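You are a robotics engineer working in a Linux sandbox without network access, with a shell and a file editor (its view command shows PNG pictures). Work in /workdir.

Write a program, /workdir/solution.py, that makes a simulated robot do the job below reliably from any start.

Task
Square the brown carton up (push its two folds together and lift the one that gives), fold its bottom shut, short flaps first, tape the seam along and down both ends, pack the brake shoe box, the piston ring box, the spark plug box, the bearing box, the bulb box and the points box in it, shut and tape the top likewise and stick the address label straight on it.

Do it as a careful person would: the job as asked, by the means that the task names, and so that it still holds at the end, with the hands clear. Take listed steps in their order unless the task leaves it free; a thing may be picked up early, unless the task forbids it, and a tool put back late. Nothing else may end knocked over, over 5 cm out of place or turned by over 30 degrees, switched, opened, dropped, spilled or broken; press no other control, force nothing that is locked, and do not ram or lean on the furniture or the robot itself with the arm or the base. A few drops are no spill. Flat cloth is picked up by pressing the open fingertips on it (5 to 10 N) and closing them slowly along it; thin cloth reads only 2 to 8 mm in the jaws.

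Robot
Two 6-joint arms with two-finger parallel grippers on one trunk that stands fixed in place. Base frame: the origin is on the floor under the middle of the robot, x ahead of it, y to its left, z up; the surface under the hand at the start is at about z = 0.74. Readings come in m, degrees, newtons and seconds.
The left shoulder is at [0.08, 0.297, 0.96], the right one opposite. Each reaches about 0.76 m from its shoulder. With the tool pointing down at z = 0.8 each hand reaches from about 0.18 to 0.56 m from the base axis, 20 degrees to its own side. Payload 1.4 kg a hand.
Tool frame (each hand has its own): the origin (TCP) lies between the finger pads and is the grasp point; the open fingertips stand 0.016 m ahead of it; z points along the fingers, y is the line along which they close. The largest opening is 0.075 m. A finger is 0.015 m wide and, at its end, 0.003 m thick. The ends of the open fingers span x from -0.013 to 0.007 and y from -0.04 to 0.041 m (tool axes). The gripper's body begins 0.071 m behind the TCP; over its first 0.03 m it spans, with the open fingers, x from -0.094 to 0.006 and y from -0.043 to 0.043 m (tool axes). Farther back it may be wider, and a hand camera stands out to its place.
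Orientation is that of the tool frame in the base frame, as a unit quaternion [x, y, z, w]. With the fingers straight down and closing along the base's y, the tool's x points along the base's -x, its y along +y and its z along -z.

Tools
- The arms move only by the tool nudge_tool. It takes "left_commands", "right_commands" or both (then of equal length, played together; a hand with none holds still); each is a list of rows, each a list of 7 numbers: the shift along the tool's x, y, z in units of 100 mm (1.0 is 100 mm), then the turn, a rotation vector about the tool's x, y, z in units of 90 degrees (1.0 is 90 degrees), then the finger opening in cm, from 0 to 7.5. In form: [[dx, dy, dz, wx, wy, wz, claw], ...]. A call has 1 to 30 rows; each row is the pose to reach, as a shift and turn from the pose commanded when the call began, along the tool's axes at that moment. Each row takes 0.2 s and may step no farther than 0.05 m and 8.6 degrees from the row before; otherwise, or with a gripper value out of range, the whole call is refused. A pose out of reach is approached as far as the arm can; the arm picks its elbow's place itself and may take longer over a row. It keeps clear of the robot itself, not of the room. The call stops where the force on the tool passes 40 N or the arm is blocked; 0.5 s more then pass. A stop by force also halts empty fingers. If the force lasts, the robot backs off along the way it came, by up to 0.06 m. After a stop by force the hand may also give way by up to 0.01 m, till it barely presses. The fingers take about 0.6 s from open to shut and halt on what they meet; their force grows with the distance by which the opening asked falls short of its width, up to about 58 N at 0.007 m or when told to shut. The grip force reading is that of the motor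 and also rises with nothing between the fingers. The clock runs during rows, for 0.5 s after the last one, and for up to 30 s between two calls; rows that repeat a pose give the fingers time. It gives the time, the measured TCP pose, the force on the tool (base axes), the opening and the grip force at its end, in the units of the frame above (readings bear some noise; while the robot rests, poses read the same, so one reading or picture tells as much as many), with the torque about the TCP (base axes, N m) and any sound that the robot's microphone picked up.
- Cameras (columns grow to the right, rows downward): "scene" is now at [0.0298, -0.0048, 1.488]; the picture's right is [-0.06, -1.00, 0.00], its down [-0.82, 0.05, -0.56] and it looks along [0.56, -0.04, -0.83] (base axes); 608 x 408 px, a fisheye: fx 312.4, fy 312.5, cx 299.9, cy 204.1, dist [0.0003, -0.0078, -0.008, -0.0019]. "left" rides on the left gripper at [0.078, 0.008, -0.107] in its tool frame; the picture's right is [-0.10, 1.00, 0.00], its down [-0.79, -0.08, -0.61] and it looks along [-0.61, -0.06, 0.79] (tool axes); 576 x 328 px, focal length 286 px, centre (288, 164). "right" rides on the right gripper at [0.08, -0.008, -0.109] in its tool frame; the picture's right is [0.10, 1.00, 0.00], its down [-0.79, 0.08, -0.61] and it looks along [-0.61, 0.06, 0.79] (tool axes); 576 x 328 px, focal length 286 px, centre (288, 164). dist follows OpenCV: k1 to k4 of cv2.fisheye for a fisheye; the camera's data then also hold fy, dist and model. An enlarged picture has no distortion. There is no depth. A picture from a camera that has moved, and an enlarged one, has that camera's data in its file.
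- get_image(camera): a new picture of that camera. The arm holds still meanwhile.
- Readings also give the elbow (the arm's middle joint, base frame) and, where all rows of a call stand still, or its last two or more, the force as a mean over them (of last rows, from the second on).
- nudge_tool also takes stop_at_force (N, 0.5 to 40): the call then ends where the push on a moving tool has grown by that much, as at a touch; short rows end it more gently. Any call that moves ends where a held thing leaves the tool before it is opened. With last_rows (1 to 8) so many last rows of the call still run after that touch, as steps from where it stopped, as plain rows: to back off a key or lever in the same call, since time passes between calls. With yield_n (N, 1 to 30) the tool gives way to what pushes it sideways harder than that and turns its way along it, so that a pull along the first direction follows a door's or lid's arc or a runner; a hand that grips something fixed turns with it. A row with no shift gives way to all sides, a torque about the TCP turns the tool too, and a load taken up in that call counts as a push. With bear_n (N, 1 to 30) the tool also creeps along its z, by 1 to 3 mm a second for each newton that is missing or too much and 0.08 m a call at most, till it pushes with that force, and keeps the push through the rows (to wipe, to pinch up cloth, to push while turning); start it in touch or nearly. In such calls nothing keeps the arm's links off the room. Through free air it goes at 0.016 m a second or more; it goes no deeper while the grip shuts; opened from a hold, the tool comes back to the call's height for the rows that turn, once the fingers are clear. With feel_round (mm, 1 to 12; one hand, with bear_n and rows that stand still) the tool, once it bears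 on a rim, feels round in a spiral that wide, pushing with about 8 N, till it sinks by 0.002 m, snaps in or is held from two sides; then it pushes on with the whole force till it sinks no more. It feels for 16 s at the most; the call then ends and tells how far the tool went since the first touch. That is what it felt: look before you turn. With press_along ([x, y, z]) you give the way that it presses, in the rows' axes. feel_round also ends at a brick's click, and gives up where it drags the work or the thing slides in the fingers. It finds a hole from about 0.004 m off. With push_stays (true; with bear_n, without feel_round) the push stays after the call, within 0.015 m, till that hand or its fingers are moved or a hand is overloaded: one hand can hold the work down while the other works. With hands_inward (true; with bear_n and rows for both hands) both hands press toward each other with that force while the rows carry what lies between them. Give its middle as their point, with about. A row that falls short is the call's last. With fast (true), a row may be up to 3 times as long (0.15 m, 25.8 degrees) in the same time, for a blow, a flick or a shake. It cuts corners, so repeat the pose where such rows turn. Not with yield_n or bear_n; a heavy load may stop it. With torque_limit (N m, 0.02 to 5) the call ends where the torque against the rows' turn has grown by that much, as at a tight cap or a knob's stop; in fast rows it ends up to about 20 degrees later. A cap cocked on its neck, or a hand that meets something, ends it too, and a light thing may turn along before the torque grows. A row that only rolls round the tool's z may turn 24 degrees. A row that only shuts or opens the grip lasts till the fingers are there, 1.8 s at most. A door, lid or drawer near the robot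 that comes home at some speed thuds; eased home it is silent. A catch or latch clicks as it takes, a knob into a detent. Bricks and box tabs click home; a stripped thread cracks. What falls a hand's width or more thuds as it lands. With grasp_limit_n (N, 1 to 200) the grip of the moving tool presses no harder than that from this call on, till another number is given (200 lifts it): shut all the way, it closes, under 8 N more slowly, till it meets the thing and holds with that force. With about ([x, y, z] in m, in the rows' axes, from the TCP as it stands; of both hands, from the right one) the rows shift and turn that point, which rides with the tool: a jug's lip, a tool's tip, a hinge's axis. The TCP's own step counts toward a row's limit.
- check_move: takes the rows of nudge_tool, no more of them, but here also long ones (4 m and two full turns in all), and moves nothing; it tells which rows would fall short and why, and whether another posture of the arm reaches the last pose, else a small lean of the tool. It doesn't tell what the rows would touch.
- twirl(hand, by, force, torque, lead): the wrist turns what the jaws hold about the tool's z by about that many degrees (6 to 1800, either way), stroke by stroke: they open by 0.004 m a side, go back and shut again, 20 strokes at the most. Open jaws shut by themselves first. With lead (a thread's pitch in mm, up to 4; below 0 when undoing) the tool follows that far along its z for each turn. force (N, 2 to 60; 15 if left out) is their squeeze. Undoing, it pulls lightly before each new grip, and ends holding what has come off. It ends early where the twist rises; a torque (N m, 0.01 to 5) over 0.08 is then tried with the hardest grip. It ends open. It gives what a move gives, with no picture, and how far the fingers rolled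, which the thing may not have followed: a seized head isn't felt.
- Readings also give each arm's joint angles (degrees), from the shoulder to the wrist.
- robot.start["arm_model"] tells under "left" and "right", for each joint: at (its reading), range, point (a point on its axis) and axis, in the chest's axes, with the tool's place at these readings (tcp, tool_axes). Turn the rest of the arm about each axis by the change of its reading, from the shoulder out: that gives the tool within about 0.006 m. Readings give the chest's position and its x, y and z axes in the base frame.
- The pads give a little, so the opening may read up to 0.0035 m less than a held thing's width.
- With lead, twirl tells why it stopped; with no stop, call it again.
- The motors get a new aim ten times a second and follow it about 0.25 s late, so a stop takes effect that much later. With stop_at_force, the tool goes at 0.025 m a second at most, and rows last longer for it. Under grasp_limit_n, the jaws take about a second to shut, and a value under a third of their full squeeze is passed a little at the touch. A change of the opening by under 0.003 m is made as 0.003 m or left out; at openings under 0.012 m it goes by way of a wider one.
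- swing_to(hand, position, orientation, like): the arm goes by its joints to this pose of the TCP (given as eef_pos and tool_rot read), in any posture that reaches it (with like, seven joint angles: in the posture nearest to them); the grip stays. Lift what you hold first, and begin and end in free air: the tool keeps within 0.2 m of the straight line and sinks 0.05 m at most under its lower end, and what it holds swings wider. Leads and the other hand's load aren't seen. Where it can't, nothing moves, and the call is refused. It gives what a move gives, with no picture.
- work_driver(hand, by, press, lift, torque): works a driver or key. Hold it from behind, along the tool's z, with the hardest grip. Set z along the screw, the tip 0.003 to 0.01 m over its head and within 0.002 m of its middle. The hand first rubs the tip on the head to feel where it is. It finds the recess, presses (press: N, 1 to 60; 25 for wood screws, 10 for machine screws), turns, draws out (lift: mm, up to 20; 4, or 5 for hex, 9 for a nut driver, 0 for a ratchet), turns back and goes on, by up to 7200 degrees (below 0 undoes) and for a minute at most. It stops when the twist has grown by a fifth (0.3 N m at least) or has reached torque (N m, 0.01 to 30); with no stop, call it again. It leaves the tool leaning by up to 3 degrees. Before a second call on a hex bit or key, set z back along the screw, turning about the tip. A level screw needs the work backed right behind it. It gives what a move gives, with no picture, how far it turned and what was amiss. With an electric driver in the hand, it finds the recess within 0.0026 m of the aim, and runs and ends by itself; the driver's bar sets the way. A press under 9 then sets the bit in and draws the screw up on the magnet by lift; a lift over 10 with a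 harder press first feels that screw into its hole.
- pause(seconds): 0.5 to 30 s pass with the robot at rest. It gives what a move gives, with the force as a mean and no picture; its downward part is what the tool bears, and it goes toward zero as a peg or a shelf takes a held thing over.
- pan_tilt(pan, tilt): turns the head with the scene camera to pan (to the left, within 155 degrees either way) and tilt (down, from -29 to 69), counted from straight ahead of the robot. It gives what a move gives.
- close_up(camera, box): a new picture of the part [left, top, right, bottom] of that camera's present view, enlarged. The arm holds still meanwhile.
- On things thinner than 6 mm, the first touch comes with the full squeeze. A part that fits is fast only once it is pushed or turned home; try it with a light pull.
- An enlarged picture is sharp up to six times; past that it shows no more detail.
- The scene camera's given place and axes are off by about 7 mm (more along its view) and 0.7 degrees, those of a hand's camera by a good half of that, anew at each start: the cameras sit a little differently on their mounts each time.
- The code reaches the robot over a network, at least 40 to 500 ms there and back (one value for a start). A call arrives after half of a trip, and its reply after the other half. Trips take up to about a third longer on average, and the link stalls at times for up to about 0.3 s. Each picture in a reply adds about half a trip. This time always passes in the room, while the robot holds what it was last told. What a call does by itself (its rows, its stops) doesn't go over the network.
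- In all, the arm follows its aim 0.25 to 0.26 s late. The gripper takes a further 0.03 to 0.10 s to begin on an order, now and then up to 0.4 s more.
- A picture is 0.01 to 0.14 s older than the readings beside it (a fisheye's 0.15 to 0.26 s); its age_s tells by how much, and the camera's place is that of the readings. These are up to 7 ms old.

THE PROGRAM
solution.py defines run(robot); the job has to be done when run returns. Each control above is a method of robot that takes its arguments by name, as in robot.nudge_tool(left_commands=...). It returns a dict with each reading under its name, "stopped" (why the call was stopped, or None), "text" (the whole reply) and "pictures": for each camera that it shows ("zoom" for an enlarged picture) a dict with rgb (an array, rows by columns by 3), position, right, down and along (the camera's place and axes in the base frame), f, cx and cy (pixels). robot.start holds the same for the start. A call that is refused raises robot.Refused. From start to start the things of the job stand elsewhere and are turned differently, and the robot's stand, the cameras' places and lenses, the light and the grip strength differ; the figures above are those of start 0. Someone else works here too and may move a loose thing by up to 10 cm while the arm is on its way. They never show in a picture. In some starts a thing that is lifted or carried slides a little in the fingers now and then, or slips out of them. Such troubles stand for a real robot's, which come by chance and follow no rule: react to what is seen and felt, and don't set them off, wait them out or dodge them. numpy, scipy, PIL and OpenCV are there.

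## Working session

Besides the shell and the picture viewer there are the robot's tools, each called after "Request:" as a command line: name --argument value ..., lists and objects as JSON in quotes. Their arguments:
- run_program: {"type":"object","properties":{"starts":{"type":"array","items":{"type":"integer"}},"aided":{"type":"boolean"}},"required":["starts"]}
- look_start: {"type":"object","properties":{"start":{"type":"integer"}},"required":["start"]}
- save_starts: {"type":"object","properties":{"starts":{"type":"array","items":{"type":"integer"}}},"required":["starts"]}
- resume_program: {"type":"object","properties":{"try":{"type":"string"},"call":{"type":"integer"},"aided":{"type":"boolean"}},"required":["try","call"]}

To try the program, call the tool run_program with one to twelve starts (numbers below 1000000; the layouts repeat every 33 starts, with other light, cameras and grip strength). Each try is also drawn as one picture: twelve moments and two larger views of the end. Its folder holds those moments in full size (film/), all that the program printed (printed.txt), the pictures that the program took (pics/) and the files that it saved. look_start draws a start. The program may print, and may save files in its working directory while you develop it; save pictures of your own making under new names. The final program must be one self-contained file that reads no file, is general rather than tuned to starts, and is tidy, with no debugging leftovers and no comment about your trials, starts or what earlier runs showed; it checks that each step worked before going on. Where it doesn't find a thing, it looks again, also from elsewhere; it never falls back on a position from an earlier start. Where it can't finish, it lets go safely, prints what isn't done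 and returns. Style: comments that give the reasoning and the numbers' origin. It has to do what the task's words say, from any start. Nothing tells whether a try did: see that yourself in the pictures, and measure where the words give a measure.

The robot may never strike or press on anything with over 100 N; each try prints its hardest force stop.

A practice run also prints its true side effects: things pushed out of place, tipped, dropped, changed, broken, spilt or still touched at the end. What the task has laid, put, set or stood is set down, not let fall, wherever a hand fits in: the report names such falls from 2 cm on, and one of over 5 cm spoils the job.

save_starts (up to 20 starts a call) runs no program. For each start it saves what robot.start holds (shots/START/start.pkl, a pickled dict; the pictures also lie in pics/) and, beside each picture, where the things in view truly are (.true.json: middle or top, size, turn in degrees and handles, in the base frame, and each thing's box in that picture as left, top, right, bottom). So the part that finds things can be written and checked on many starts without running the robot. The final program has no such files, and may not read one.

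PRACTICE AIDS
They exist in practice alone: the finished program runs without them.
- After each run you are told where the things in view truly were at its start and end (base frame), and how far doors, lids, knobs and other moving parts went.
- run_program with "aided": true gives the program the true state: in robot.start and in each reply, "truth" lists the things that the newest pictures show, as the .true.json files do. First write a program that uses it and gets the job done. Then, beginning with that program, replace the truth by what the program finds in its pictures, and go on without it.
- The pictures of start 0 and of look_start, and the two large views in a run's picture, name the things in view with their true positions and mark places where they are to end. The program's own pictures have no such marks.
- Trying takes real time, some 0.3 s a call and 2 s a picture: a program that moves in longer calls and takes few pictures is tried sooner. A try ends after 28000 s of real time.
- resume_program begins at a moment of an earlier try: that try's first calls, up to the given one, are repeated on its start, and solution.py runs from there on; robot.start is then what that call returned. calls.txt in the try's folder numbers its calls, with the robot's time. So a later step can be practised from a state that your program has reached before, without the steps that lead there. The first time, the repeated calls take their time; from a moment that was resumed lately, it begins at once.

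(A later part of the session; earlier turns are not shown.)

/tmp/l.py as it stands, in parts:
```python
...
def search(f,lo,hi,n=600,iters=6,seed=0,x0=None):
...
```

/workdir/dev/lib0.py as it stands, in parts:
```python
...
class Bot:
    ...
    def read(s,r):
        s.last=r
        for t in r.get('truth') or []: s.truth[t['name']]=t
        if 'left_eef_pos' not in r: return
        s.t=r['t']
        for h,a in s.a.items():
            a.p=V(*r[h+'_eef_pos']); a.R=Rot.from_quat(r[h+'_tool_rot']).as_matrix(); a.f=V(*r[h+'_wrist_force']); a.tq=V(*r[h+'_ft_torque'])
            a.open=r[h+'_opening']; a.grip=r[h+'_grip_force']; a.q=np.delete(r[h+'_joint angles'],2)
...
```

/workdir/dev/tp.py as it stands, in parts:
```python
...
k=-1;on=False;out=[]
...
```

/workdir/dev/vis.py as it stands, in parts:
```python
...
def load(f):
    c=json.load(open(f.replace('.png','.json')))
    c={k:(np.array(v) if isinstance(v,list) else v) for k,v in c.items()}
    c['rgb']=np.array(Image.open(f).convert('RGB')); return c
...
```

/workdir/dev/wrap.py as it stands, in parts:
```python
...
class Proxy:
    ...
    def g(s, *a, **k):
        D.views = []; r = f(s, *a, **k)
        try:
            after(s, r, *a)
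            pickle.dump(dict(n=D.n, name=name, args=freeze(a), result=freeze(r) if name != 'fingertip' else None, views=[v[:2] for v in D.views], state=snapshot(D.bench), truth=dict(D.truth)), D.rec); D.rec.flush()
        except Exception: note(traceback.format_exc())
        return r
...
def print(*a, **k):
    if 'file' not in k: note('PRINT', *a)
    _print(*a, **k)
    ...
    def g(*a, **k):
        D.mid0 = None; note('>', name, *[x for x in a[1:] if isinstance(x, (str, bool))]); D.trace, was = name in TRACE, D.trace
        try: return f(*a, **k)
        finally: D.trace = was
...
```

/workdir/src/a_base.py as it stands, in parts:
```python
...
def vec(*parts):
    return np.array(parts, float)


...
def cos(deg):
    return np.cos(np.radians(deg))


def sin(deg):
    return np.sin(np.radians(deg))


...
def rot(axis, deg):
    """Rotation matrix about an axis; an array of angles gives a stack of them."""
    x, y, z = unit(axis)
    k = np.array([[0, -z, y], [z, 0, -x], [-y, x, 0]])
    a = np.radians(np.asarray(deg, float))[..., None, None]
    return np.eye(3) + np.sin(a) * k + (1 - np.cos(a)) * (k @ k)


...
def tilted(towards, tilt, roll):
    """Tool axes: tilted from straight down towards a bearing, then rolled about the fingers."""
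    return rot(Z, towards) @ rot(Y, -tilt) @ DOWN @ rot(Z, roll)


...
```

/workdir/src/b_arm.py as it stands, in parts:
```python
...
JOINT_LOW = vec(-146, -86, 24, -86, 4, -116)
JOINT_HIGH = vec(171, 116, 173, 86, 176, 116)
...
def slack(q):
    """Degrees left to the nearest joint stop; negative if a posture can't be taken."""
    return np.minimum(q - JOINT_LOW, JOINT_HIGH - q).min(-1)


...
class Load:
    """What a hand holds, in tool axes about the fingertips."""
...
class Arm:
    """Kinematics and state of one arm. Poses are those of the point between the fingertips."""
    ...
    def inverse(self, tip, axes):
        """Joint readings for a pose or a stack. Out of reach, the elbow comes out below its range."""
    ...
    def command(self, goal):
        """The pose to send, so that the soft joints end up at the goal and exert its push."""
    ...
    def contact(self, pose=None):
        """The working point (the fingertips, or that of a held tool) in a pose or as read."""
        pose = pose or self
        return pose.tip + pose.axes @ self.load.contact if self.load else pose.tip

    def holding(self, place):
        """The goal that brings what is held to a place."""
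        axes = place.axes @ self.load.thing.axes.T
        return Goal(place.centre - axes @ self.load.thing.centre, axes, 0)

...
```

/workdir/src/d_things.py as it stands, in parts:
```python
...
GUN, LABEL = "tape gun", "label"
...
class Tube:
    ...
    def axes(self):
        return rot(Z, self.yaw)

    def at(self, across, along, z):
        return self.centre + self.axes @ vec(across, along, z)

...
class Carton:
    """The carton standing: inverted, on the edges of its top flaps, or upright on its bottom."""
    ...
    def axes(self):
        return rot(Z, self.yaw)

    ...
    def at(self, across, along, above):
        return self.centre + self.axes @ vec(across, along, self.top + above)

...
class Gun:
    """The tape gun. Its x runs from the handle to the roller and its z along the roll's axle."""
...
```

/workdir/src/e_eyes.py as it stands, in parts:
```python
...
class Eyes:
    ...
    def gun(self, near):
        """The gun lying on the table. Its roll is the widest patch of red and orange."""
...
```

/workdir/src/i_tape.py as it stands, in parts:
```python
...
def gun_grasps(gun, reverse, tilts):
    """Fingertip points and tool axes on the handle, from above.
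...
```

View /workdir/v/m.png

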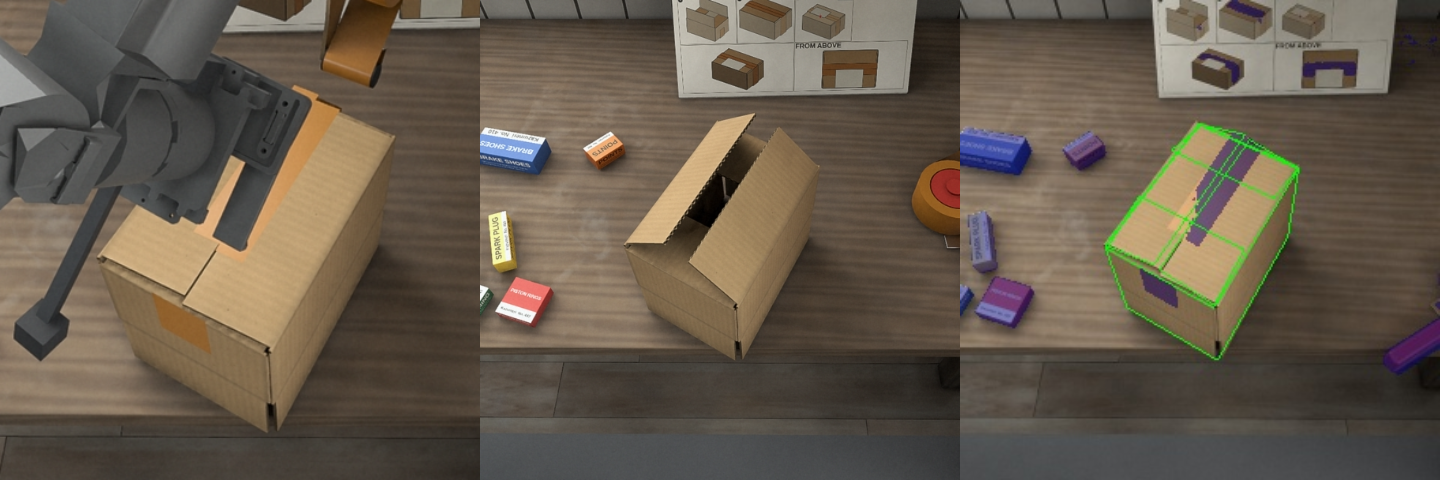

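```bash
cd /workdir; cat src/c_view.py src/e_eyes.py | grep -v "^$"
```

```text
# --------------------------------------------------------------------------------------- pictures
# Colours are told apart by log(R/G) and log(G/B), which shade and exposure leave alone. These are
# the ranges (low, high) of the two, measured with the carton's colour balanced to CARD_COLOUR.
CARD_COLOUR = vec(0.2, 0.36)
COLOURS = {
    "card": ((0.12, 0.28), (0.28, 0.46)),
    "wood": ((0.1, 0.27), (0.1, 0.28)),
    "grey": ((-0.12, 0.1), (-0.11, 0.17)),
    "blue": ((-3, -0.03), (-3, -0.14)),
    "green": ((-3, -0.14), (0.04, 3)),
    "red": ((0.36, 4), (-0.3, 0.25)),
    "orange": ((0.28, 1.2), (0.27, 4)),
    "yellow": ((-0.1, 0.28), (0.48, 4)),
}
class View:
    """An enlarged picture (a pinhole view), with the camera's mounting error taken out."""
    def __init__(self, picture, mount, cast, shrink=2):
        rgb = cv2.resize(picture["rgb"], None, fx=1 / shrink, fy=1 / shrink,
                         interpolation=cv2.INTER_AREA)
        logs = np.log(cv2.GaussianBlur(rgb.astype(np.float32), (0, 0), 0.7) + 4)
        self.chroma = logs[..., :2] - logs[..., 1:] - cast
        self.light = logs.mean(-1)
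        self.glare = rgb[..., 0] > 243  # the red is cut off there, and with it log(R/G)
        self.shape = self.light.shape
        self.focal = picture["f"] / shrink
        self.middle = vec(picture["cx"], picture["cy"]) / shrink - 0.5
        self.hidden = np.zeros(self.shape, bool)
        self.picture = picture
        self.remount(mount)
    def remount(self, mount):
        """mount: the camera's shift (3 numbers) and turn (3 more) from where it is said to be."""
        given = np.column_stack([self.picture[axis] for axis in ("right", "down", "along")])
        self.position = self.picture["position"] + given @ mount[:3]
        self.axes = given @ turned(mount[3:])
    def project(self, points):
        d = (points - self.position) @ self.axes
        return self.middle + self.focal * d[..., :2] / np.maximum(d[..., 2:], 0.05)
    def locate(self, pixels, height):
        """The points at that height which these pixels show."""
        flat = (pixels - self.middle) / self.focal
        rays = flat @ self.axes[:, :2].T + self.axes[:, 2]
        return self.position + rays * (height - self.position[2]) / rays[..., 2:]
    def scale(self, points):
        """Pixels per metre at these points."""
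        return self.focal / np.maximum((points - self.position) @ self.axes[:, 2], 0.05)
    def brush(self, point, size):
        return np.ones((round(size * self.scale(point)) | 1,) * 2, np.uint8)
    def mask(self, *colours):
        found = np.zeros(self.shape, bool)
        for colour in colours:
            low, high = np.transpose(COLOURS[colour])
            found |= ((self.chroma > low) & (self.chroma < high)).all(-1)
            if colour == "card":
                found |= self.glare & (self.chroma[..., 1] > 0.2) & (self.chroma[..., 1] < high[1])
        return found
    def table_light(self):
        wood = self.light[self.mask("wood")]
        return np.median(wood if len(wood) else self.light)
    def draw(self, parts):
        """The silhouette of a body made of convex parts, each given by its corner points."""
        canvas = np.zeros(self.shape, np.uint8)
        for part in parts:
            hull = cv2.convexHull(np.rint(self.project(part) * 16).astype(np.int32))
            cv2.fillConvexPoly(canvas, hull, 1, shift=4)
        return canvas
    def cover(self, spheres, margin):
        """The pixels that these spheres, grown by a margin, may hide."""
        canvas = np.zeros(self.shape, np.uint8)
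        radii = (spheres[:, 3] + margin) * self.scale(spheres[:, :3])
        for pixel, radius in zip(self.project(spheres[:, :3]), radii):
            cv2.circle(canvas, np.rint(pixel).astype(int).tolist(), int(radius), 1, -1)
        return canvas > 0
    def sample(self, image, points):
        """The values of a map of this view at a grid of points."""
        return cv2.remap(image.astype(np.float32), self.project(points).astype(np.float32), None,
                         cv2.INTER_NEAREST)
    def patches(self, mask, least, most=np.inf):
        """The pixels of each patch of a mask whose area on the table is within these bounds."""
        _, labels = cv2.connectedComponents(mask.astype(np.uint8))
        patches = [np.argwhere(labels == k)[:, ::-1]
                   for k in np.flatnonzero(np.bincount(labels.ravel()) > 30) if k]
        return [patch for patch in patches
                if least < len(patch) / self.scale(self.locate(patch.mean(0), TABLE))**2 < most]
    def fit(self, weights, parts, start, scales, prior=0.0, finest=0.04):
        """Parameters for which the silhouette of parts(parameters) gathers the most weight.
        A pattern search that tries each parameter alone and in pairs, so as not to stall on a
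        ridge. With prior, straying from the start costs that share of the area per scale squared.
        """
        weights = weights.astype(np.float32)
        start, scales = np.asarray(start, float), np.asarray(scales, float)
        cost = np.asarray(prior) * self.draw(parts(start)).sum()
        def score(p):
            canvas = self.draw(parts(p))
            gathered = cv2.mean(weights, canvas)[0] * cv2.countNonZero(canvas)
            return gathered - (cost * ((p - start) / scales)**2).sum()
        single = np.eye(len(start))
        pairs = [a + sign * b for i, a in enumerate(single[:3]) for b in single[i + 1:]
                 for sign in (-1, 1)]
        best, value, size = start, score(start), 1.0
        while size > finest:
            before = value
            for direction, sign in product([*single, *pairs], (-1, 1)):
                while (tried := score(trial := best + sign * size * direction * scales)) > value:
                    best, value = trial, tried
            size *= 1 if value > before + 0.002 * abs(before) else 0.5
        return best, value
# ------------------------------------------------------------------------------------------ sight
HEAD_TILT = 55  # from here the whole table is in view
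STATION = 1.1  # this job has so much of the table, from the wall; beyond lie another job's parts
BRIGHT_COLOURS = ("blue", "green", "red", "orange", "yellow")
# The last 0.04 of the shut fingers in tool axes: a wedge, measured in enlarged pictures.
FINGERS = vec(*((x, side * y, z) for z, back, y in ((0, -0.0047, 0.0013), (-0.04, -0.0363, 0.0085))
                for x in (back, 0.007) for side in (-1, 1)))
def long_way(points):
    """The bearing, within 90 degrees of straight ahead, along which the points spread most."""
    return wrap(bearing(np.linalg.eigh(np.cov(points[:, :2].T))[1][:, 1]), 180)
class Eyes:
    """Finds things with the head camera."""
    def __init__(self, rig):
        self.rig = rig
        self.mount, self.cast = np.zeros(6), np.zeros(2)
        self.pan = self.head = self.edge = self.wall = self.card = None
    def turn(self, pan):
        if pan != self.pan:
            self.rig.read(self.rig.robot.pan_tilt(pan=pan, tilt=HEAD_TILT))
            self.pan = pan
            self.head = self.rig.robot.get_image(camera="scene")["pictures"]["scene"]
    def seek(self, what, find, *args):
        """What find(*args) finds, if need be with the head turned to either side."""
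        for pan in (0, 20, -20):
            self.turn(pan)
            if found := find(*args):
                self.turn(0)
                return found
        self.turn(0)
        raise Trouble(f"{what} is not to be seen")
    def view(self, point, size, shrink=2):
        """An enlarged picture of that size around a point, knowing what the arms hide in it."""
        head = self.head
        ray = point - head["position"]
        aside = vec(ray @ head["right"], ray @ head["down"])
        angle = np.arctan2(norm(aside), ray @ head["along"])  # a fisheye's radius grows with it
        radius = min(size / 2 * head["f"] / norm(ray), 200)
        limits = head["rgb"].shape[1::-1]
        pixel = np.clip(vec(head["cx"], head["cy"]) + head["f"] * angle * unit(aside),
                        radius, vec(*limits) - radius)
        box = np.r_[pixel - radius, pixel + radius].astype(int).tolist()
        reply = self.rig.read(self.rig.robot.close_up(camera="scene", box=box))
        view = View(reply["pictures"]["zoom"], self.mount, self.cast, shrink)
        for arm in self.rig.arms:
            body = view.cover(arm.spheres(arm.joints, arm.opening), 0.025)
            view.hidden |= body & ~view.mask("card", "wood", *BRIGHT_COLOURS)
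        return view
    def balance(self):
        """Take the camera's colour cast from the carton, the largest patch of its colour."""
        view = self.view(vec(0.45, 0, TABLE), 0.8)
        for _ in range(3):
            patches = view.patches(view.mask("card") & (view.light > view.table_light()), 0.002)
            if not patches:
                return False
            columns, rows = max(patches, key=len).T
            cast = np.median(view.chroma[rows, columns], 0) - CARD_COLOUR
            self.cast = self.cast + cast
            view.chroma -= cast
        return True
    def room(self):
        """Find the table's near edge, its right end (a wall) and the standing instruction card."""
        view = self.view(vec(0.45, -0.15, TABLE), 1.0, shrink=1)
        xs, ys = np.arange(0.12, 0.9, 0.002), np.arange(-0.7, 0.4, 0.004)
        points = grid(xs, ys, [TABLE]).T.reshape(len(xs), len(ys), 3)
        light, wood, grey = (view.sample(image, points) for image in
                             (view.light, view.mask("wood"), view.mask("grey")))
        # The floor is wooden too, but the table's edge shows as a step in brightness all along.
        counted = (wood[4:] > 0) & (abs(ys) < 0.4)
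        step = np.ma.median(np.ma.array(light[4:] - light[:-4], mask=~counted), 1).filled(0)
        step[(xs[4:] > 0.42) | (counted.sum(1) < 50)] = 0
        self.edge = edge = xs[np.flatnonzero(step > 0.6 * step.max()).max()]
        front = (xs > edge + 0.01) & (xs < edge + 0.09)
        self.wall = ys[np.flatnonzero(wood[front].mean(0) > 0.6).min()]
        # The card is the only grey thing on the table that is over 0.2 wide.
        grey[xs < edge + 0.3] = grey[xs > edge + 0.58] = grey[:, ys < self.wall + 0.2] = 0
        wide = cv2.morphologyEx(grey, cv2.MORPH_CLOSE, np.ones((5, 9)))
        wide = cv2.morphologyEx(wide, cv2.MORPH_OPEN, np.ones((3, 51)), borderValue=0)
        rows, columns = np.nonzero(wide)
        if not len(rows):
            return False
        foot = columns[rows < rows.min() + 12]
        ends = ys[foot.min()], ys[foot.max()]
        self.card = lying((xs[rows.min()] + 0.1, np.mean(ends)), 0, vec(0.1, np.ptp(ends) / 2, 0.17))
        return True
    def fingertip(self, arm):
        """The shut fingertips against the table or the carton: a view and their pixel, or None."""
        view = self.view(arm.tip, 0.13, shrink=1)
        grey = np.clip((0.2 - view.chroma.sum(-1)) / 0.1, -1, 1)  # wood has 0.35, the fingers 0
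        wedge = FINGERS @ arm.axes.T
        def tip(p):
            return arm.tip + view.axes[:, :2] @ p
        def around(p):
            return grey * view.cover(np.r_[tip(p), 0][None], 0.022)
        # Uncalibrated, camera and arm together may be 3 cm off, so a coarse search comes first.
        shift = max(grid(*[np.linspace(-0.03, 0.03, 13)] * 2).T,
                    key=lambda p: (around(p) * (view.draw([tip(p) + wedge]) - 0.5)).sum())
        for _ in range(2):
            weights = around(shift)
            shift, score = view.fit(weights, lambda p: [tip(p) + wedge], shift, (0.002, 0.002))
        seen = weights.clip(0).sum()
        return (view, view.project(tip(shift))) if score > 0.9 * seen > 0 else None
    def carton(self, guesses, others=()):
        """The carton, as whichever of the guesses explains the picture best once fitted to it."""
        for size in (0.56, 0.9):
            view = self.view(guesses[0].blocks()[0].centre + 0.02 * Z, size)
            view.hidden |= (view.draw(others) > 0) | view.mask(*BRIGHT_COLOURS)  # tape, boxes
            if guesses[0].taped:  # it may bear the label
                view.hidden |= view.mask("grey") & (view.draw(guesses[0].parts()) > 0)
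            card = view.mask("card") & ~view.hidden
            # What the card encloses is its dark inside, the boxes in it or the label.
            view.hidden |= (view.glare | binary_fill_holes(binary_closing(card, iterations=2))) & ~card
            weights = np.where(view.hidden, 0, 2.0 * card - 1)
            patches = view.patches(card, 0.0035)
            if not patches:
                continue
            def fitted(guess, rank):
                prior = np.r_[0, 0, 0, 2e-4, [3e-4] * 4][:len(guess.scales)]
                p, score = view.fit(weights, lambda p: guess.having(p).parts(), guess.numbers(),
                                    guess.scales, prior)
                shape = view.draw(guess.having(p).parts())
                area = sum(len(patch) for patch in patches
                           if len(patch) > 0.2 * shape.sum()
                           or shape[patch[:, 1], patch[:, 0]].mean() > 0.3)
                quality = score / max(area, (weights * shape).clip(0).sum(), 1)
                return quality - 0.008 * rank, guess.having(p)  # a near tie goes to the likelier
            found = [fitted(guess, rank) for rank, guess in enumerate(guesses)]
            if max(f[0] for f in found) < 0.95:  # it has moved: start where the colour now is
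                for (rank, guess), turn in product(enumerate(guesses), (0, -30, 30)):
                    pixels = np.argwhere(view.draw(guess.parts()))[:, ::-1].mean(0)
                    now, before = view.locate(vec(np.vstack(patches).mean(0), pixels), TABLE + 0.08)
                    found.append(fitted(replace(guess, centre=guess.centre + now - before,
                                                yaw=guess.yaw + turn), rank))
            quality, best = max(found, key=lambda f: f[0])
            if quality > 0.9:
                return best
        return None
    def fit_box(self, view, name, guess):
        """A box fitted near a guess, and how well it stands out from the table around it."""
        colour = BOXES[name][0]
        foreign = view.mask("wood", "card", *(c for c in BRIGHT_COLOURS if c != colour))
        if colour == "orange":  # glare on its top gives it the carton's colour
            foreign &= ~(view.mask("card") & (view.light > view.table_light() + 0.1))
        foreign = cv2.morphologyEx(foreign.astype(np.uint8), cv2.MORPH_OPEN,
                                   view.brush(guess.centre, 0.004))  # print is not table
        weights = (1.0 - 2 * foreign) * ~view.hidden
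        p, _ = view.fit(weights, lambda p: [lying(p, p[2], guess.half).corners()],
                        np.r_[guess.centre[:2], yaw_of(guess)], (0.006, 0.006, 10), prior=1e-4)
        box = lying(p, p[2], guess.half)
        inside = (view.draw([box.corners()]) > 0) & ~view.hidden
        around = (view.draw([replace(box, half=box.half + 0.006).corners()]) > 0) & ~inside
        around &= ~view.hidden
        if not inside.any() or not around.any() or view.mask(colour)[inside].mean() < 0.12:
            return 0, box
        return weights[inside].mean() - weights[around].clip(0).mean(), box
    def box_in(self, view, name):
        """The best of the patches that have a box's colour, fitted."""
        colour, size = BOXES[name]
        found = [(0, None)]
        for patch in view.patches(view.mask(colour) & ~view.hidden, 0.0003, most=0.012):
            points = view.locate(patch, TABLE + 0.7 * size[2])
            middle = points.mean(0)
            if (-0.01 < middle[0] - self.edge < 0.55 and middle[1] < self.wall + STATION
                    and self.card.gap(np.r_[middle, 0]) > 0):
                found += [self.fit_box(view, name, lying(middle, long_way(points) + turn, size / 2))
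                          for turn in (0, 45, 90)]
        return max(found, key=lambda f: f[0])
    def beside(self, carton, point, size):
        """A view in which the carton counts as hiding what is behind it."""
        view = self.view(point, size)
        view.hidden |= view.mask("card") & (cv2.dilate(view.draw(carton.parts()), None) > 0)
        return view
    def box(self, name, guess, carton):
        """A box on the table near where it was, or None."""
        quality, box = self.fit_box(self.beside(carton, guess.centre, 0.22), name, guess)
        if quality < 0.75:
            quality, box = self.box_in(self.beside(carton, guess.centre, 0.42), name)
            if quality > 0.6:
                quality, box = self.fit_box(self.beside(carton, box.centre, 0.22), name, box)
        return box if quality > 0.6 else None
    def boxes(self, names, carton):
        """Those of the named boxes that lie anywhere on the table."""
        views = [self.beside(carton, vec(0.5, y, TABLE), 0.6) for y in (0.38, 0.05)]
        found = {}
        for name in names:
            quality, box = max((self.box_in(view, name) for view in views), key=lambda f: f[0])
            if quality > 0.55 and (box := self.box(name, box, carton)):
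                found[name] = box
        return found
    def gun(self, near):
        """The gun lying on the table. Its roll is the widest patch of red and orange."""
        view = self.view(near, 0.56)
        colour = view.mask("red", "orange")
        depth = cv2.distanceTransform(cv2.dilate(colour.astype(np.uint8), np.ones((3, 3))),
                                      cv2.DIST_L2, 3)
        roll = view.locate(vec(*np.unravel_index(depth.argmax(), depth.shape)[::-1]), Gun.HEIGHT)
        weights = np.where(view.hidden, 0, 2.0 * colour - 1)
        def posed(p):
            return Gun(vec(p[0], p[1], Gun.HEIGHT) - rot(Z, p[2]) @ Gun.ROLL, rot(Z, p[2]))
        yaw = max(range(-180, 180, 5),
                  key=lambda a: (weights * view.draw(posed((*roll[:2], a)).parts())).sum())
        p, score = view.fit(weights, lambda p: posed(p).parts(), (*roll[:2], yaw), (0.005, 0.005, 3))
        area = view.draw(posed(p).parts())
        return posed(p) if score > max(0.8 * area[~view.hidden].sum(), 0.25 * area.sum()) else None
    def held_gun(self, arm, held):
        """The gun in the hand, in tool axes: it may sit otherwise than it was gripped."""
        def posed(p):
            axes = held.axes @ turned(vec(0, p[2], p[3]))
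            return Gun(held.at(Gun.GRIP + vec(p[0], 0, p[1])) - axes @ Gun.GRIP, axes)
        def parts(p):
            return [arm.tip + part @ arm.axes.T for part in posed(p).parts()]
        view = self.view(parts(np.zeros(4))[1].mean(0) + 0.02 * Z, 0.34)
        weights = np.where(view.hidden, 0, 2.0 * view.mask("red", "orange") - 1)
        p, score = view.fit(weights, parts, np.zeros(4), (0.005, 0.005, 3, 2),
                            prior=(1e-3, 2e-3, 1e-3, 2e-3))
        return posed(p) if score > 0.5 * view.draw(parts(p)).sum() else None
    def clutter(self, known):
        """Blocks round whatever else lies on the left part of the table."""
        view = self.view(vec(0.45, 0.45, TABLE), 0.8)
        own = cv2.dilate(view.draw([part for thing in known for part in thing.parts()]),
                         view.brush(vec(0.45, 0.45, TABLE), 0.025))
        xs, ys = np.arange(self.edge + 0.02, self.edge + 0.45, 0.004), np.arange(0.3, 0.75, 0.004)
        points = grid(xs, ys, [TABLE]).T.reshape(len(xs), len(ys), 3)
        other = view.sample(~(view.mask("wood") | view.hidden | (own > 0)), points).astype(np.uint8)
        other = cv2.dilate(cv2.erode(other, np.ones((2, 2))), np.ones((5, 5)))
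        count, labels = cv2.connectedComponents(other)
        ends = [(points[labels == k].min(0), points[labels == k].max(0)) for k in range(1, count)
                if (labels == k).sum() > 60]
        return [lying((low + high) / 2, 0, (high - low) / 2 + 0.025 * Z) for low, high in ends]
    def label(self, near, height, size=0.3):
        """The label lying level at a height: a patch of its size, brighter than the carton."""
        view = self.view(vec(near[0], near[1], height), size)
        found = [(0, None)]
        for level in (0.5, 0.7, 0.9):  # log brightness above the table; the paper has 0.9 to 1.2
            white = view.mask("grey") & (view.light > view.table_light() + level)
            white = cv2.morphologyEx(white.astype(np.uint8), cv2.MORPH_CLOSE,
                                     view.brush(near, 0.008)) > 0  # wider than the print
            for patch in view.patches(white, 0.004, most=0.014):
                points = view.locate(patch, height)
                def posed(p):
                    return Block(vec(p[0], p[1], height), rot(Z, p[2]), LABEL_HALF)
                p, score = view.fit(2.0 * white - 1, lambda p: [posed(p).corners()],
                                    (*points.mean(0)[:2], long_way(points)), (0.003, 0.003, 3))
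                found.append((score / max(len(patch), view.draw([posed(p).corners()]).sum()),
                              posed(p)))
        quality, label = max(found, key=lambda f: f[0])
        return label if quality > 0.75 else None
```

```bash
cd /workdir; for r in $(ls runs | grep "^08[0-6]"); do python dev/tp.py $r 2>/dev/null | python -c "
import sys,re,numpy as np
o=[]
for l in sys.stdin:
    try:
        y=np.radians(float(re.search(r' y(\d+)',l)[1])); m=np.array(re.search(r'held\w +\[([^\]]*)',l)[1].split(),float)
        p=[[int(x) for x in re.findall(r'-?\d+',w)[:2]] for w in l.split(' L ')[1].split()]
        o.append('%.0f/%.0f/%.0f'%(p[3][0]-m@[-np.sin(y),np.cos(y),0],p[-1][1]-m[2],m@[np.cos(y),np.sin(y),0]))
    except Exception as e: pass
if o: print('$r',*o)"; done; cd dev; cat > /tmp/s.py <<'E'
exec(open('base.py').read())
R=Arm('right'); gun=Gun(vec(.3,-.3,Gun.HEIGHT),rot(Z,-80)); (tip,),(axes,)=gun_grasps(gun,True,[15])
held=Gun((gun.origin-tip)@axes,axes.T@gun.axes); R.load=Load(GUN,held,gun,0,0,held.at(Gun.ROLLER))
for x,y,inv in product((.38,.448),(.03,.1),(0,1)):
    o=[]
    for yaw in (61,71):
      c=Carton(vec(x,y,0),yaw,inv)
      for al,ab,lean in ((-.18,-.03,0),(-.15,-.05,0),(-.15,-.05,-4),(-.126,.014,-4),(.126,-.05,48),(.126,-.05,54)):
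        a=c.axes@rot(X,-lean)@np.column_stack([-Z,-Y,-X]); g=R.holding(Gun(c.at(0,al,ab)-a@Gun.ROLLER,a)); q=R.inverse(g.tip,g.axes)
        o.append('%.0f(%d)'%(slack(q),np.minimum(q-JOINT_LOW,JOINT_HIGH-q).argmin()))
        if al==-.126: k=R.contact(R.command(replace(g,push=c.axes[:,1])))-R.contact(g); o.append(str((k@c.axes*1e3).round(1)))
    print(x,y,inv,*o)
E
python /tmp/s.py
```

```text
080_start0 -135/11/-1
081_start0 -134/13/1
082_start1 -128/10/0 -129/11/-1
084_start56 -134/10/-0 -133/11/-5
086_start35 -128/17/17 -130/16/2 -79/18/8
086_start38 -120/7/-4 -133/6/1 -125/7/1 -134/8/-3 -120/7/-3 -127/8/1 -136/5/2 -134/5/-1
086_start40 -112/14/-16
086_start45 -121/9/8 -127/10/9 -120/7/7 -137/9/4 -137/7/9
0.38 0.03 0 40(4) 43(4) 40(4) 42(4) [-3.6 17.1 -2. ] 38(3) 34(3) 32(4) 34(4) 32(4) 34(4) [-2.6 18.3 -1.6] 28(2) 25(3)
0.38 0.03 1 40(4) 43(4) 40(4) 42(4) [-3.3 16.8 -1.4] 43(4) 39(4) 32(4) 34(4) 32(4) 34(4) [-2.3 17.9 -1. ] 35(2) 34(2)
0.38 0.1 0 48(4) 51(4) 48(4) 50(4) [-3.6 16.3 -1.9] 44(4) 40(4) 39(4) 42(4) 39(4) 41(4) [-3.  17.6 -1.9] 37(3) 32(3)
0.38 0.1 1 48(4) 51(4) 48(4) 50(2) [-3.3 16.  -1.4] 44(4) 40(4) 30(2) 42(4) 39(4) 31(2) [-2.7 17.3 -1.3] 51(2) 49(3)
0.448 0.03 0 39(4) 41(4) 38(4) 40(4) [-2.9 17.7 -1.9] 36(3) 31(3) 19(2) 32(4) 30(4) 29(2) [-1.7 18.7 -1.4] 28(2) 23(3)
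0.448 0.03 1 29(2) 41(4) 38(4) 30(2) [-2.6 17.4 -1.3] 49(2) 48(3) -26(2) 22(2) 7(2) -18(2) [ 3.5 17.1 -1.6] 36(2) 34(2)
0.448 0.1 0 38(2) 48(4) 45(4) 42(2) [-3.1 17.1 -1.9] 44(3) 40(3) -1(2) 29(2) 19(2) 15(2) [-2.1 18.2 -1.7] 36(3) 30(3)
0.448 0.1 1 19(2) 37(2) 31(2) 19(2) [-2.7 16.8 -1.3] 53(4) 49(4) -45(2) 5(2) -22(2) -38(2) [14.5 14.2 -3.8] 52(2) 47(3)
```

```bash
cd /workdir; python dev/tp.py 086_start35 | cut -c1-520; python dev/tp.py 086_start40 | cut -c1-520;  python dev/tp.py 086_start45 | cut -c1-70; dev/l 086_start40 369 421 | cut -c1-140
```

```text
0 n510 step6 y71 sk-2 heldT   [ -6 20 -17]   [12 3 -8]   [16 2 -8] L -146,-37x-8 -130,-45 -116,-48 -116,-16 -109,-4 -88,1 -77,0 -78,0 -77,0 -43,0 -4,0 L 17,0 32,0 45,0 62,0 76,1 93,1 96,2 101,3 115,-5 118,-15x-5 116,-16x6 117,-19x5 104,-14x-8 103,-30R 103,-43 104,-57R 110,-64 125,-64x-7 148,-54 168,-45 188,-38 207,-30S 229,-25 L 213,67
1 n586 step6 y71 sk2 heldT   [-14 7 -15]   [ 9 3 -8]   [15 2 -8] L -144,-50x-9 -130,-54x-6 -113,-54 -114,-23 -115,-12 -108,-2 -91,3R -71,2 -71,1 -71,1 -43,1 -6,1SR L 15,0R 30,0R 44,0 56,0 74,1 97,1SR 99,2 103,2 109,1 119,-16x-4 118,-15x6 119,-19 114,-20R 114,-28R 114,-45 114,-57R 118,-62 136,-65x-5 159,-55 178,-45 198,-37 217,-30S 238,-24 L 212,70
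2 n665 step6 y72 sk3 heldT   [ -6 10 -17]   [12 3 -7]   [15 2 -7] L -147,-38x-9 -136,-44x-7 -131,-47x-5 -70,0 -58,0R -59,-1 -62,-1 -48,0 -9,1R L 14,1R 28,1R 45,2R 59,3R 76,4 89,3x-8 92,2x-10 109,-18x-5 99,-14x5R 98,-24x12R 98,-40x7 99,-55x5R 102,-64 120,-63x-4 142,-53 161,-45 183,-38 203,-29S 224,-24 L 211,70 -128,-115x-524 -126,-121x-523 -127,-123x-523 -130,-137x-524 -129,-141x-523 -130,-139x-524 -23,-103x-360
0 n295 step6 y67 sk-2 heldT   [-20 -9 -3]   [-6 -1 -3]   [ 7 -1 -1] L -149,-44x-9 -131,-46x-5 -98,-50 -97,-13R -98,-11 -98,-10 -98,-3 -97,2 -93,8 -72,16x4 -67,14R -68,13 -69,12 -48,12R -6,11RR L 18,9R 31,6R 46,3 61,0R 76,-3R 92,-6 98,-6 102,-6 106,-6 111,-6 115,-6 120,-6 122,-6 130,-7 145,-23x-4SR 145,-22x11 145,-29x4 138,-28 137,-32 137,-47 137,-65 144,-73 161,-63 179,-54 202,-44 223,-36 242,-30S 262,-23 L 214,65
1 n383 step6 y68 sk-1
0 n367 step6 y69 sk-2 heldT   [-10 12 7]   [-4 5 2]   [2 5 3] L -147,-
1 n453 step6 y69 sk-2 heldT   [-10 13 5]   [-5 6 2]   [2 4 4] L -143,-
2 n963 step12 y65 sk0 heldT   [-11 13 5]   [-3 5 -2]   [ 5 4 -1] L -14
3 n1051 step12 y65 sk0 heldT   [-11 10 6]   [-4 5 1]   [3 3 2] L -148,
4 n1142 step12 y70 sk-0 heldT   [-16 15 4]   [-4 5 -2]   [ 5 4 -1] L -
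369 679.8 ===== 6 taping the bottom real 918
370 679.8 carton Carton [0.455 0.031 67.75 -1.875 81.25 76.25 82.5 76.25] T[0.45 0.031 0.866] y69 t90
371 679.8 gun [0.413 -0.291 0.769] y-54 err [-1. -6. 0.] -1
371 679.8 > take_gun True
373 686.1 gun None
375 692.0 gun [0.413 -0.29 0.769] y-53 err [-1. -5. 0.] -0
377 699.1 r [0.374 -0.263 0.787] e[1 1 4] r1 o59.8 
378 700.1 r [0.372 -0.263 0.783] e[0 1 0] r1 o59.8 
379 702.0 r [0.373 -0.263 0.748] e[1 1 0] r1 o59.8 
380 703.0 r [0.372 -0.264 0.747] e[-1 0 -1] r1 o59.8 
381 704.8 r [0.372 -0.265 0.747] e[0 -1 -1] r0 o21.8 
382 706.8 r [0.453 -0.439 0.838] e[-4 -3 -7] r1 o21.8 
382 706.8 > lay_tape
383 706.8 carton Carton [0.454 0.03 68. -1.312 81.25 73.75 80. 73.75] T[0.45 0.031 0.866] y69 t90
384 714.1 ! stopped in row 29 (right hand): the held thing left the tool; the commanded pose is now the measured one heard: thud stopped in 
384 714.1 PRINT stopped in row 29 (right hand): the held thing left the tool; the commanded pose is now the measured one; trying again
385 715.5 l [0.489 0.412 1.133] e[0 0 0] r0 r [0.674 -0.029 0.959] e[23 4 34] r7 
389 721.8 ===== 6 taping the bottom real 966
390 721.8 carton Carton [0.454 0.031 68. -1.688 78.75 73.75 80. 73.75] T[0.45 0.031 0.866] y69 t90
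391 721.8 gun [0.81 -0.039 0.769] y-66 err [-16. 46. -51.] 179 tilt 51
391 721.8 > move_gun
391 721.8 > take_gun False
394 744.1 gun None
396 751.5 gun [0.87 -0.083 0.769] y141 err [44. 2. -51.] 26 tilt 51
396 751.5 PRINT the tape gun has moved; trying again
397 753.0 l [0.489 0.412 1.133] e[0 -1 0] r0 r [0.499 -0.298 1.149] e[0 1 0] r0 o60.4 
399 755.0 ===== 6 taping the bottom real 1015
400 755.0 carton Carton [0.439 0.049 66. -1.688 77.5 75. 80. 75.] T[0.437 0.049 0.866] y67 t90
400 755.0 > slide_stroke
403 765.4 l [0.483 0.147 0.883] e[1 1 1] r1 r [0.395 -0.049 0.882] e[-1 0 0] r0 
404 765.4 carton Carton [0.439 0.049 66. -3. 77.5 73.75 78.75 76.25] T[0.437 0.049 0.866] y67 t90
405 768.6 l [0.478 0.104 0.883] e[-4 0 1] r0 F5 r [0.409 -0.041 0.882] e[-7 3 0] r0 F5 
406 770.9 l [0.494 0.127 0.884] e[0 -5 2] r0 r [0.407 -0.069 0.879] e[3 3 -3] r0 
408 776.9 carton Carton [0.452 0.028 65.5 -2.25 81.25 75. 81.25 75.] T[0.449 0.029 0.866] y67 t90
409 776.9 gun [0.871 -0.084 0.769] y141 err [45. 1. -51.] 26 tilt 51
409 776.9 > move_gun
409 776.9 > take_gun False
411 795.9 gun [0.871 -0.084 0.769] y140 err [45. 1. -51.] 25 tilt 51
412 798.1 r [0.82 -0.141 0.802] e[-113 -29 19] r82 o59.5 
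413 799.4 r [0.816 -0.137 0.791] e[-116 -24 8] r81 o59.5 
414 800.5 r [0.815 -0.134 0.791] e[-117 -21 8] r81 o59.5 
415 801.8 r [0.818 -0.128 0.804] e[-115 -15 21] r82 o59.5 
416 802.9 r [0.818 -0.128 0.804] e[-115 -15 21] r82 o59.5 
417 805.8 r [0.817 -0.128 0.799] e[-115 -15 51] r83 o59.7 
418 807.1 r [0.817 -0.128 0.799] e[-115 -15 51] r83 o59.7 
419 809.4 r [0.813 -0.13 0.781] e[-119 -17 33] r81 
420 811.6 r [0.792 0.002 0.844] e[-63 9 126] r86 o60.5 
420 811.6 PRINT Stopped: the tape gun is not in the hand. Not done: taping the bottom, laying the carton down, standing it upright, packing 
421 817.9 l [0.487 0.411 1.131] e[0 0 -1] r0 r [0.818 -0.128 0.81] e[-1 -1 -3] r2 o60.5 
```

```bash
cd /workdir; ls runs/086_start40 | grep -v "jpg\|pkl"; tail -3 runs/086_start40/printed.txt | cut -c1-200; grep -l "left the tool" runs/*/log.txt; grep -h "! .*left the tool" runs/0[678]*/log.txt | cut -c1-160; python - <<'E'
import cv2,numpy as np,glob
fs=['runs/086_start35/'+f for f in ('o516_held.jpg','o573_carton.jpg','o652_carton.jpg')]
print(glob.glob('runs/086_start35/*held*'),glob.glob('runs/086_start40/*held*'))
fs=[sorted(glob.glob('runs/086_start35/*held*'))[0],glob.glob('runs/086_start40/*held*')[0]]+fs[1:]
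cv2.imwrite('v/m.png',np.hstack([cv2.resize(cv2.imread(f),(380,380)) for f in fs]))
E
```

```text
calls.txt
film.png
log.txt
printed.txt
solution.py
the tape gun has moved; trying again
Stopped: the tape gun is not in the hand. Not done: taping the bottom, laying the carton down, standing it upright, packing the boxes, folding the short top flaps, folding the long top flaps, taping t
calls 427 t 831.7 real 1108
runs/082_start1/log.txt
runs/083_start12/log.txt
runs/086_start35/log.txt
runs/086_start40/log.txt
runs/086_start45/log.txt
582 1299.7    ! stopped in row 3 (left hand): the held thing left the tool; the commanded pose is now the measured one stopped in row 3 (left hand): the held th
141  271.7    ! stopped in row 7 (left hand): the held thing left the tool; the commanded pose is now the measured one stopped in row 7 (left hand): the held th
865 1527.5    ! stopped in row 7 (left hand): the held thing left the tool; the commanded pose is now the measured one stopped in row 7 (left hand): the held th
384  714.1    ! stopped in row 29 (right hand): the held thing left the tool; the commanded pose is now the measured one heard: thud stopped in row 29 (right ha
1226 2659.0    ! stopped in row 18 (right hand): the held thing left the tool; the commanded pose is now the measured one stopped in row 18 (right hand): the he
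['runs/086_start35/o516_held.jpg', 'runs/086_start35/o593_held.jpg', 'runs/086_start35/o671_held.jpg'] ['runs/086_start40/o301_held.jpg']
```

View /workdir/v/m.png

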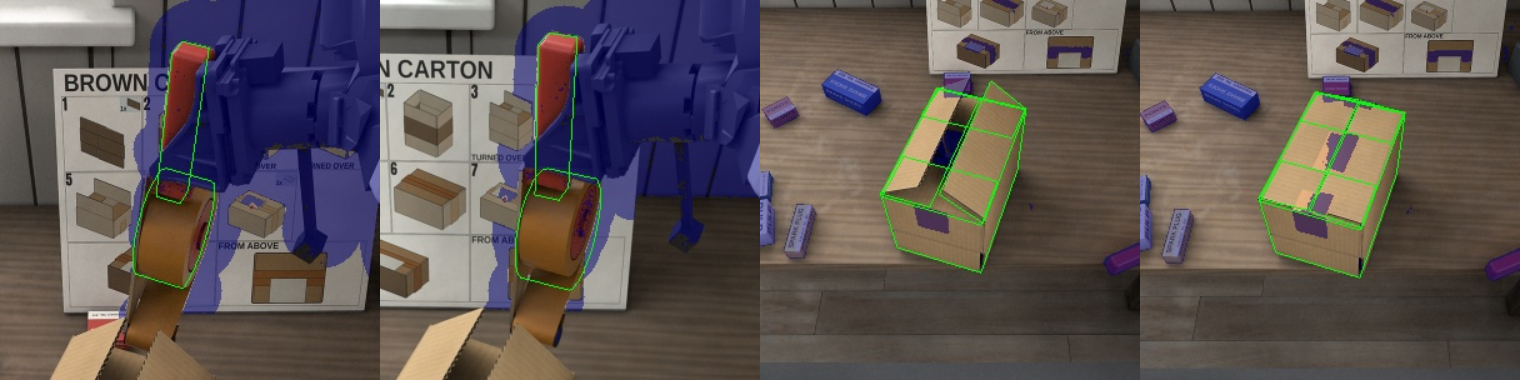

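```bash
cd /workdir; python - <<'E'
import pickle,numpy as np
for s in ('086_start35','086_start38','086_start40','086_start45','084_start56'):
    f=open(f'runs/{s}/eyes.pkl','rb');R=[]
    try:
        while 1:R.append(pickle.load(f))
    except EOFError:pass
    for r in [x for x in R if x['name']=='held_gun'][:2]:
        T=r['truth'];g=T['red tape gun'];c=T['brown carton'];v=np.array(g['handles'][0])-g['centre'];y=np.radians(c['yaw']%180-90)
        print(s,g['tilt'],g['yaw'],'side tilt %.1f'%np.degrees(np.arcsin(v@[np.cos(y),np.sin(y),0]/.095)),c['centre'],c['tilt'],c['foot_top_z'],T['brown carton back wall']['centre'][2],[(n[13:15],t['now']) for n,t in T.items() if 'top flap' in n],np.round(r['state']['right']['offsets'],1))
E
grep -h "mount" runs/086_start35/log.txt | cut -c1-330; dev/l 086_start35 505 530 | cut -c1-120
```

```text
086_start35 93 104.0 side tilt -2.8 [0.426, -0.044, 0.866] 90 [0.816, 0.917] 0.866 [('ba', 5.3), ('le', 0.3), ('fr', -0.4), ('ri', -1.3)] [-0.3  0.2  0.4  1.6 -2.1  0. ]
086_start35 90 163.0 side tilt 0.5 [0.438, -0.049, 0.866] 90 [0.816, 0.917] 0.866 [('ba', 5.3), ('le', 0.3), ('fr', 1.2), ('ri', -1.3)] [-0.3  0.2  0.4  1.6 -2.1  0. ]
086_start38 89 -86.0 side tilt 1.1 [0.379, -0.04, 0.866] 90 [0.816, 0.917] 0.866 [('ba', 0.9), ('le', -0.0), ('fr', -0.5), ('ri', -0.0)] [ 0.2  0.1 -0.   1.   2.7  0. ]
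086_start38 89 -62.0 side tilt 1.0 [0.379, -0.04, 0.866] 90 [0.816, 0.917] 0.866 [('ba', 0.9), ('le', -0.0), ('fr', 0.7), ('ri', -0.0)] [ 0.2  0.1 -0.   1.   2.7  0. ]
086_start40 89 -53.0 side tilt 1.2 [0.423, -0.04, 0.866] 90 [0.816, 0.917] 0.866 [('ba', 1.8), ('le', 0.0), ('fr', -0.2), ('ri', -0.0)] [ 0.  -0.2  0.2 -0.9  1.5  0. ]
086_start45 90 159.0 side tilt 0.5 [0.392, -0.042, 0.866] 90 [0.816, 0.917] 0.866 [('ba', 0.6), ('le', -0.0), ('fr', -0.7), ('ri', 0.0)] [-0.4 -0.1 -0.3 -0.2 -0.8  0. ]
086_start45 90 167.0 side tilt 0.9 [0.392, -0.042, 0.866] 90 [0.816, 0.917] 0.866 [('ba', 2.0), ('le', -0.0), ('fr', -0.0), ('ri', 0.0)] [-0.4 -0.1 -0.3 -0.2 -0.8  0. ]
084_start56 89 -179.0 side tilt 0.9 [0.378, -0.039, 0.866] 90 [0.816, 0.917] 0.866 [('ba', 1.1), ('le', -0.5), ('fr', -0.6), ('ri', 0.4)] [ 0.1  0.2 -0.   1.4  0.2  0. ]
084_start56 89 -172.0 side tilt 0.6 [0.433, 0.101, 0.792] 90 [0.742, 0.843] 0.792 [('ba', 51.3), ('le', 90.1), ('fr', 51.3), ('ri', 88.7)] [ 0.1  0.2 -0.   1.4  0.2  0. ]
 70  110.2 mount [-1.304  0.897 -3.731 -1.2   -0.295 -0.269] [(array([ 0.013, -0.344,  0.238,  2.064, -0.975,  0.   ]), array([ 9.954,  4.912, -2.213])), (array([-0.317,  0.155,  0.356,  1.639, -2.125,  0.   ]), array([10.203, -7.097,  2.999]))] 0.3440000000000002 -0.5879999999999999 [0.449 0.03  0.   ] [(array([ 0.904, -0.142])
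212  308.9 mount [-1.304  0.897 -3.731 -1.2   -0.295 -0.269] [(array([ 0.013, -0.344,  0.238,  2.064, -0.975,  0.   ]), array([ 9.954,  4.912, -2.213])), (array([-0.317,  0.155,  0.356,  1.639, -2.125,  0.   ]), array([10.203, -7.097,  2.999]))] 0.3440000000000002 -0.5879999999999999 [0.449 0.03  0.   ] [(array([ 0.904, -0.142])
298  371.0 mount [-1.304  0.897 -3.731 -1.2   -0.295 -0.269] [(array([ 0.013, -0.344,  0.238,  2.064, -0.975,  0.   ]), array([ 9.954,  4.912, -2.213])), (array([-0.317,  0.155,  0.356,  1.639, -2.125,  0.   ]), array([10.203, -7.097,  2.999]))] 0.3440000000000002 -0.5879999999999999 [0.449 0.03  0.   ] [(array([ 0.904, -0.142])
505 804.8 r [0.374 -0.32 0.783] e[0 1 0] r1 o59.8 
506 806.8 r [0.374 -0.32 0.749] e[0 0 1] r1 o59.8 
507 808.0 r [0.373 -0.32 0.747] e[-1 0 -1] r1 o59.8 
508 810.2 r [0.375 -0.32 0.747] e[0 0 -1] r1 o21.8 
509 812.4 r [0.416 -0.509 0.838] e[-4 -3 -7] r1 o21.8 
509 812.4 > lay_tape
510 812.4 carton Carton [0.452 0.028 71. -2.438 48.75 80. 53.75 76.25] T[0.451 0.028 0.866] y71 t90 btf=5
512 820.9 r [0.622 -0.031 0.874] e[-2 1 -13] r2 o21.8 
513 822.0 r [0.623 -0.029 0.879] e[-1 3 -8] r2 o21.8 
514 823.3 r [0.627 -0.026 0.886] e[3 5 -1] r3 o21.8 
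515 824.5 r [0.624 -0.031 0.897] e[0 1 10] r3 o21.8 
516 824.5 held gun True roller moved [-6. 20. -17.] ('origin err', array([12., 3., -8.]), 'handle err', array([16., 2., 
518 830.4 l [0.396 0.048 1.] e[0 0 0] r0 o74.9 
519 830.4 carton Carton [0.452 0.026 71.75 -3. 48.75 80. 53.75 76.25] T[0.451 0.028 0.866] y71 t90 btf=5
520 834.5 l [0.391 0.049 0.924] e[-5 1 4] r1 F10 o74.4 
521 836.4 l [0.387 0.041 0.921] e[-8 -6 1] r2 F13 o35.7 
522 838.0 r [0.587 -0.027 0.88] e[-4 -7 13] r1 o21.8 
523 839.4 r [0.574 -0.018 0.872] e[0 -4 5] r1 o21.8 
524 841.5 r [0.561 -0.011 0.869] e[-10 2 2] r2 F5 o21.8 
525 843.8 r [0.561 -0.012 0.901] e[0 -3 -1] r1 F4 o21.8 
526 844.9 r [0.555 -0.008 0.913] e[-7 2 7] r1 F3 o21.8 
527 846.5 r [0.536 0.003 0.918] e[-12 8 3] r2 F2 o21.8 
528 847.8 r [0.525 0.004 0.917] e[-10 4 2] r2 F3 o21.8 
529 849.2 r [0.526 0.003 0.917] e[1 0 2] r1 F4 o21.8 
530 850.4 r [0.525 0.004 0.917] e[7 -1 2] r1 F4 o21.8 
```

```bash
cd /workdir/dev; cat > /tmp/s.py <<'E'
exec(open('base.py').read())
R=Arm('right');L=Arm('left'); gun=Gun(vec(.3,-.3,Gun.HEIGHT),rot(Z,-80)); (tip,),(axes,)=gun_grasps(gun,True,[15])
held=Gun((gun.origin-tip)@axes,axes.T@gun.axes); R.load=Load(GUN,held,gun,0,0,held.at(Gun.ROLLER))
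for x,y in product((.365,.41,.465),(.015,.115)):
    o=[]
    for yaw in (45,50,55,60,65,70):
      r=[];l=[]
      for inv in (0,1):
        c=Carton(vec(x,y,0),yaw,inv)
        for al,ab,lean in ((-.18,-.03,-3),(-.15,-.05,-3),(-.126,.03,-3),(0,.014,5),(.11,.014,44),(.126,-.05,52),(.25,-.02,12),(.21,.06,10)):
            a=c.axes@rot(X,-lean)@np.column_stack([-Z,-Y,-X]); g=R.holding(Gun(c.at(0,al,ab)-a@Gun.ROLLER,a)); q=R.inverse(g.tip,g.axes)
            r.append((round(slack(q)),al))
        for k,(t,a) in enumerate(((c.at(0,.06,.003),c.axes@tilted(-90,42,0)),(c.at(0,.11,.043),c.axes@tilted(-90,42,0)),(c.at(.08,.11,.043),c.axes@tilted(-90,42,0)),(c.at(.052,.03,.003),rot(Z,yaw-66)@tilted(-85,49,-118)),(c.at(.112,.03,.053),rot(Z,yaw-66)@tilted(-85,49,-118)))):
            q=L.inverse(t,a); l.append((round(slack(q)),k,int(np.minimum(q-JOINT_LOW,JOINT_HIGH-q).argmin())))
      o.append('%d:r%s l%s'%(yaw,min(r),min(l)))
    print(x,y,*o)
E
python /tmp/s.py | tr -d ' ' | sed 's/)\([0-9]\)/)  \1/g'
```

```text
0.3650.01545:r(27,0.126)l(-1,4,3)  50:r(30,0.126)l(8,4,3)  55:r(34,0.126)l(17,4,3)  60:r(36,0.126)l(25,2,2)  65:r(32,0.126)l(25,2,2)  70:r(27,0.126)l(25,2,2)
0.3650.11545:r(18,0.21)l(-17,4,3)  50:r(31,0.126)l(-9,4,3)  55:r(35,0.126)l(-1,4,3)  60:r(39,0.126)l(5,4,3)  65:r(42,-0.126)l(12,4,3)  70:r(32,-0.18)l(17,2,2)
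0.410.01545:r(33,0.126)l(-26,4,3)  50:r(36,0.126)l(-2,4,3)  55:r(38,0.126)l(9,4,3)  60:r(33,0.126)l(19,4,3)  65:r(29,0.126)l(28,4,3)  70:r(19,-0.18)l(31,2,2)
0.410.11545:r(15,0.21)l(-53,4,3)  50:r(30,0.21)l(-22,4,3)  55:r(40,0.126)l(-9,4,3)  60:r(34,-0.126)l(0,4,3)  65:r(21,-0.18)l(8,4,3)  70:r(-14,-0.18)l(16,4,3)
0.4650.01545:r(39,0.126)l(-91,4,3)  50:r(41,0.126)l(-58,4,3)  55:r(31,-0.18)l(-18,4,3)  60:r(14,-0.18)l(7,4,3)  65:r(-24,-0.18)l(20,4,3)  70:r(-54,-0.18)l(30,4,3)
0.4650.11545:r(2,0.21)l(-103,4,2)  50:r(23,0.21)l(-89,4,3)  55:r(16,-0.126)l(-54,4,3)  60:r(-18,-0.18)l(-16,4,3)  65:r(-48,-0.18)l(0,4,3)  70:r(-80,-0.18)l(10,4,3)
```

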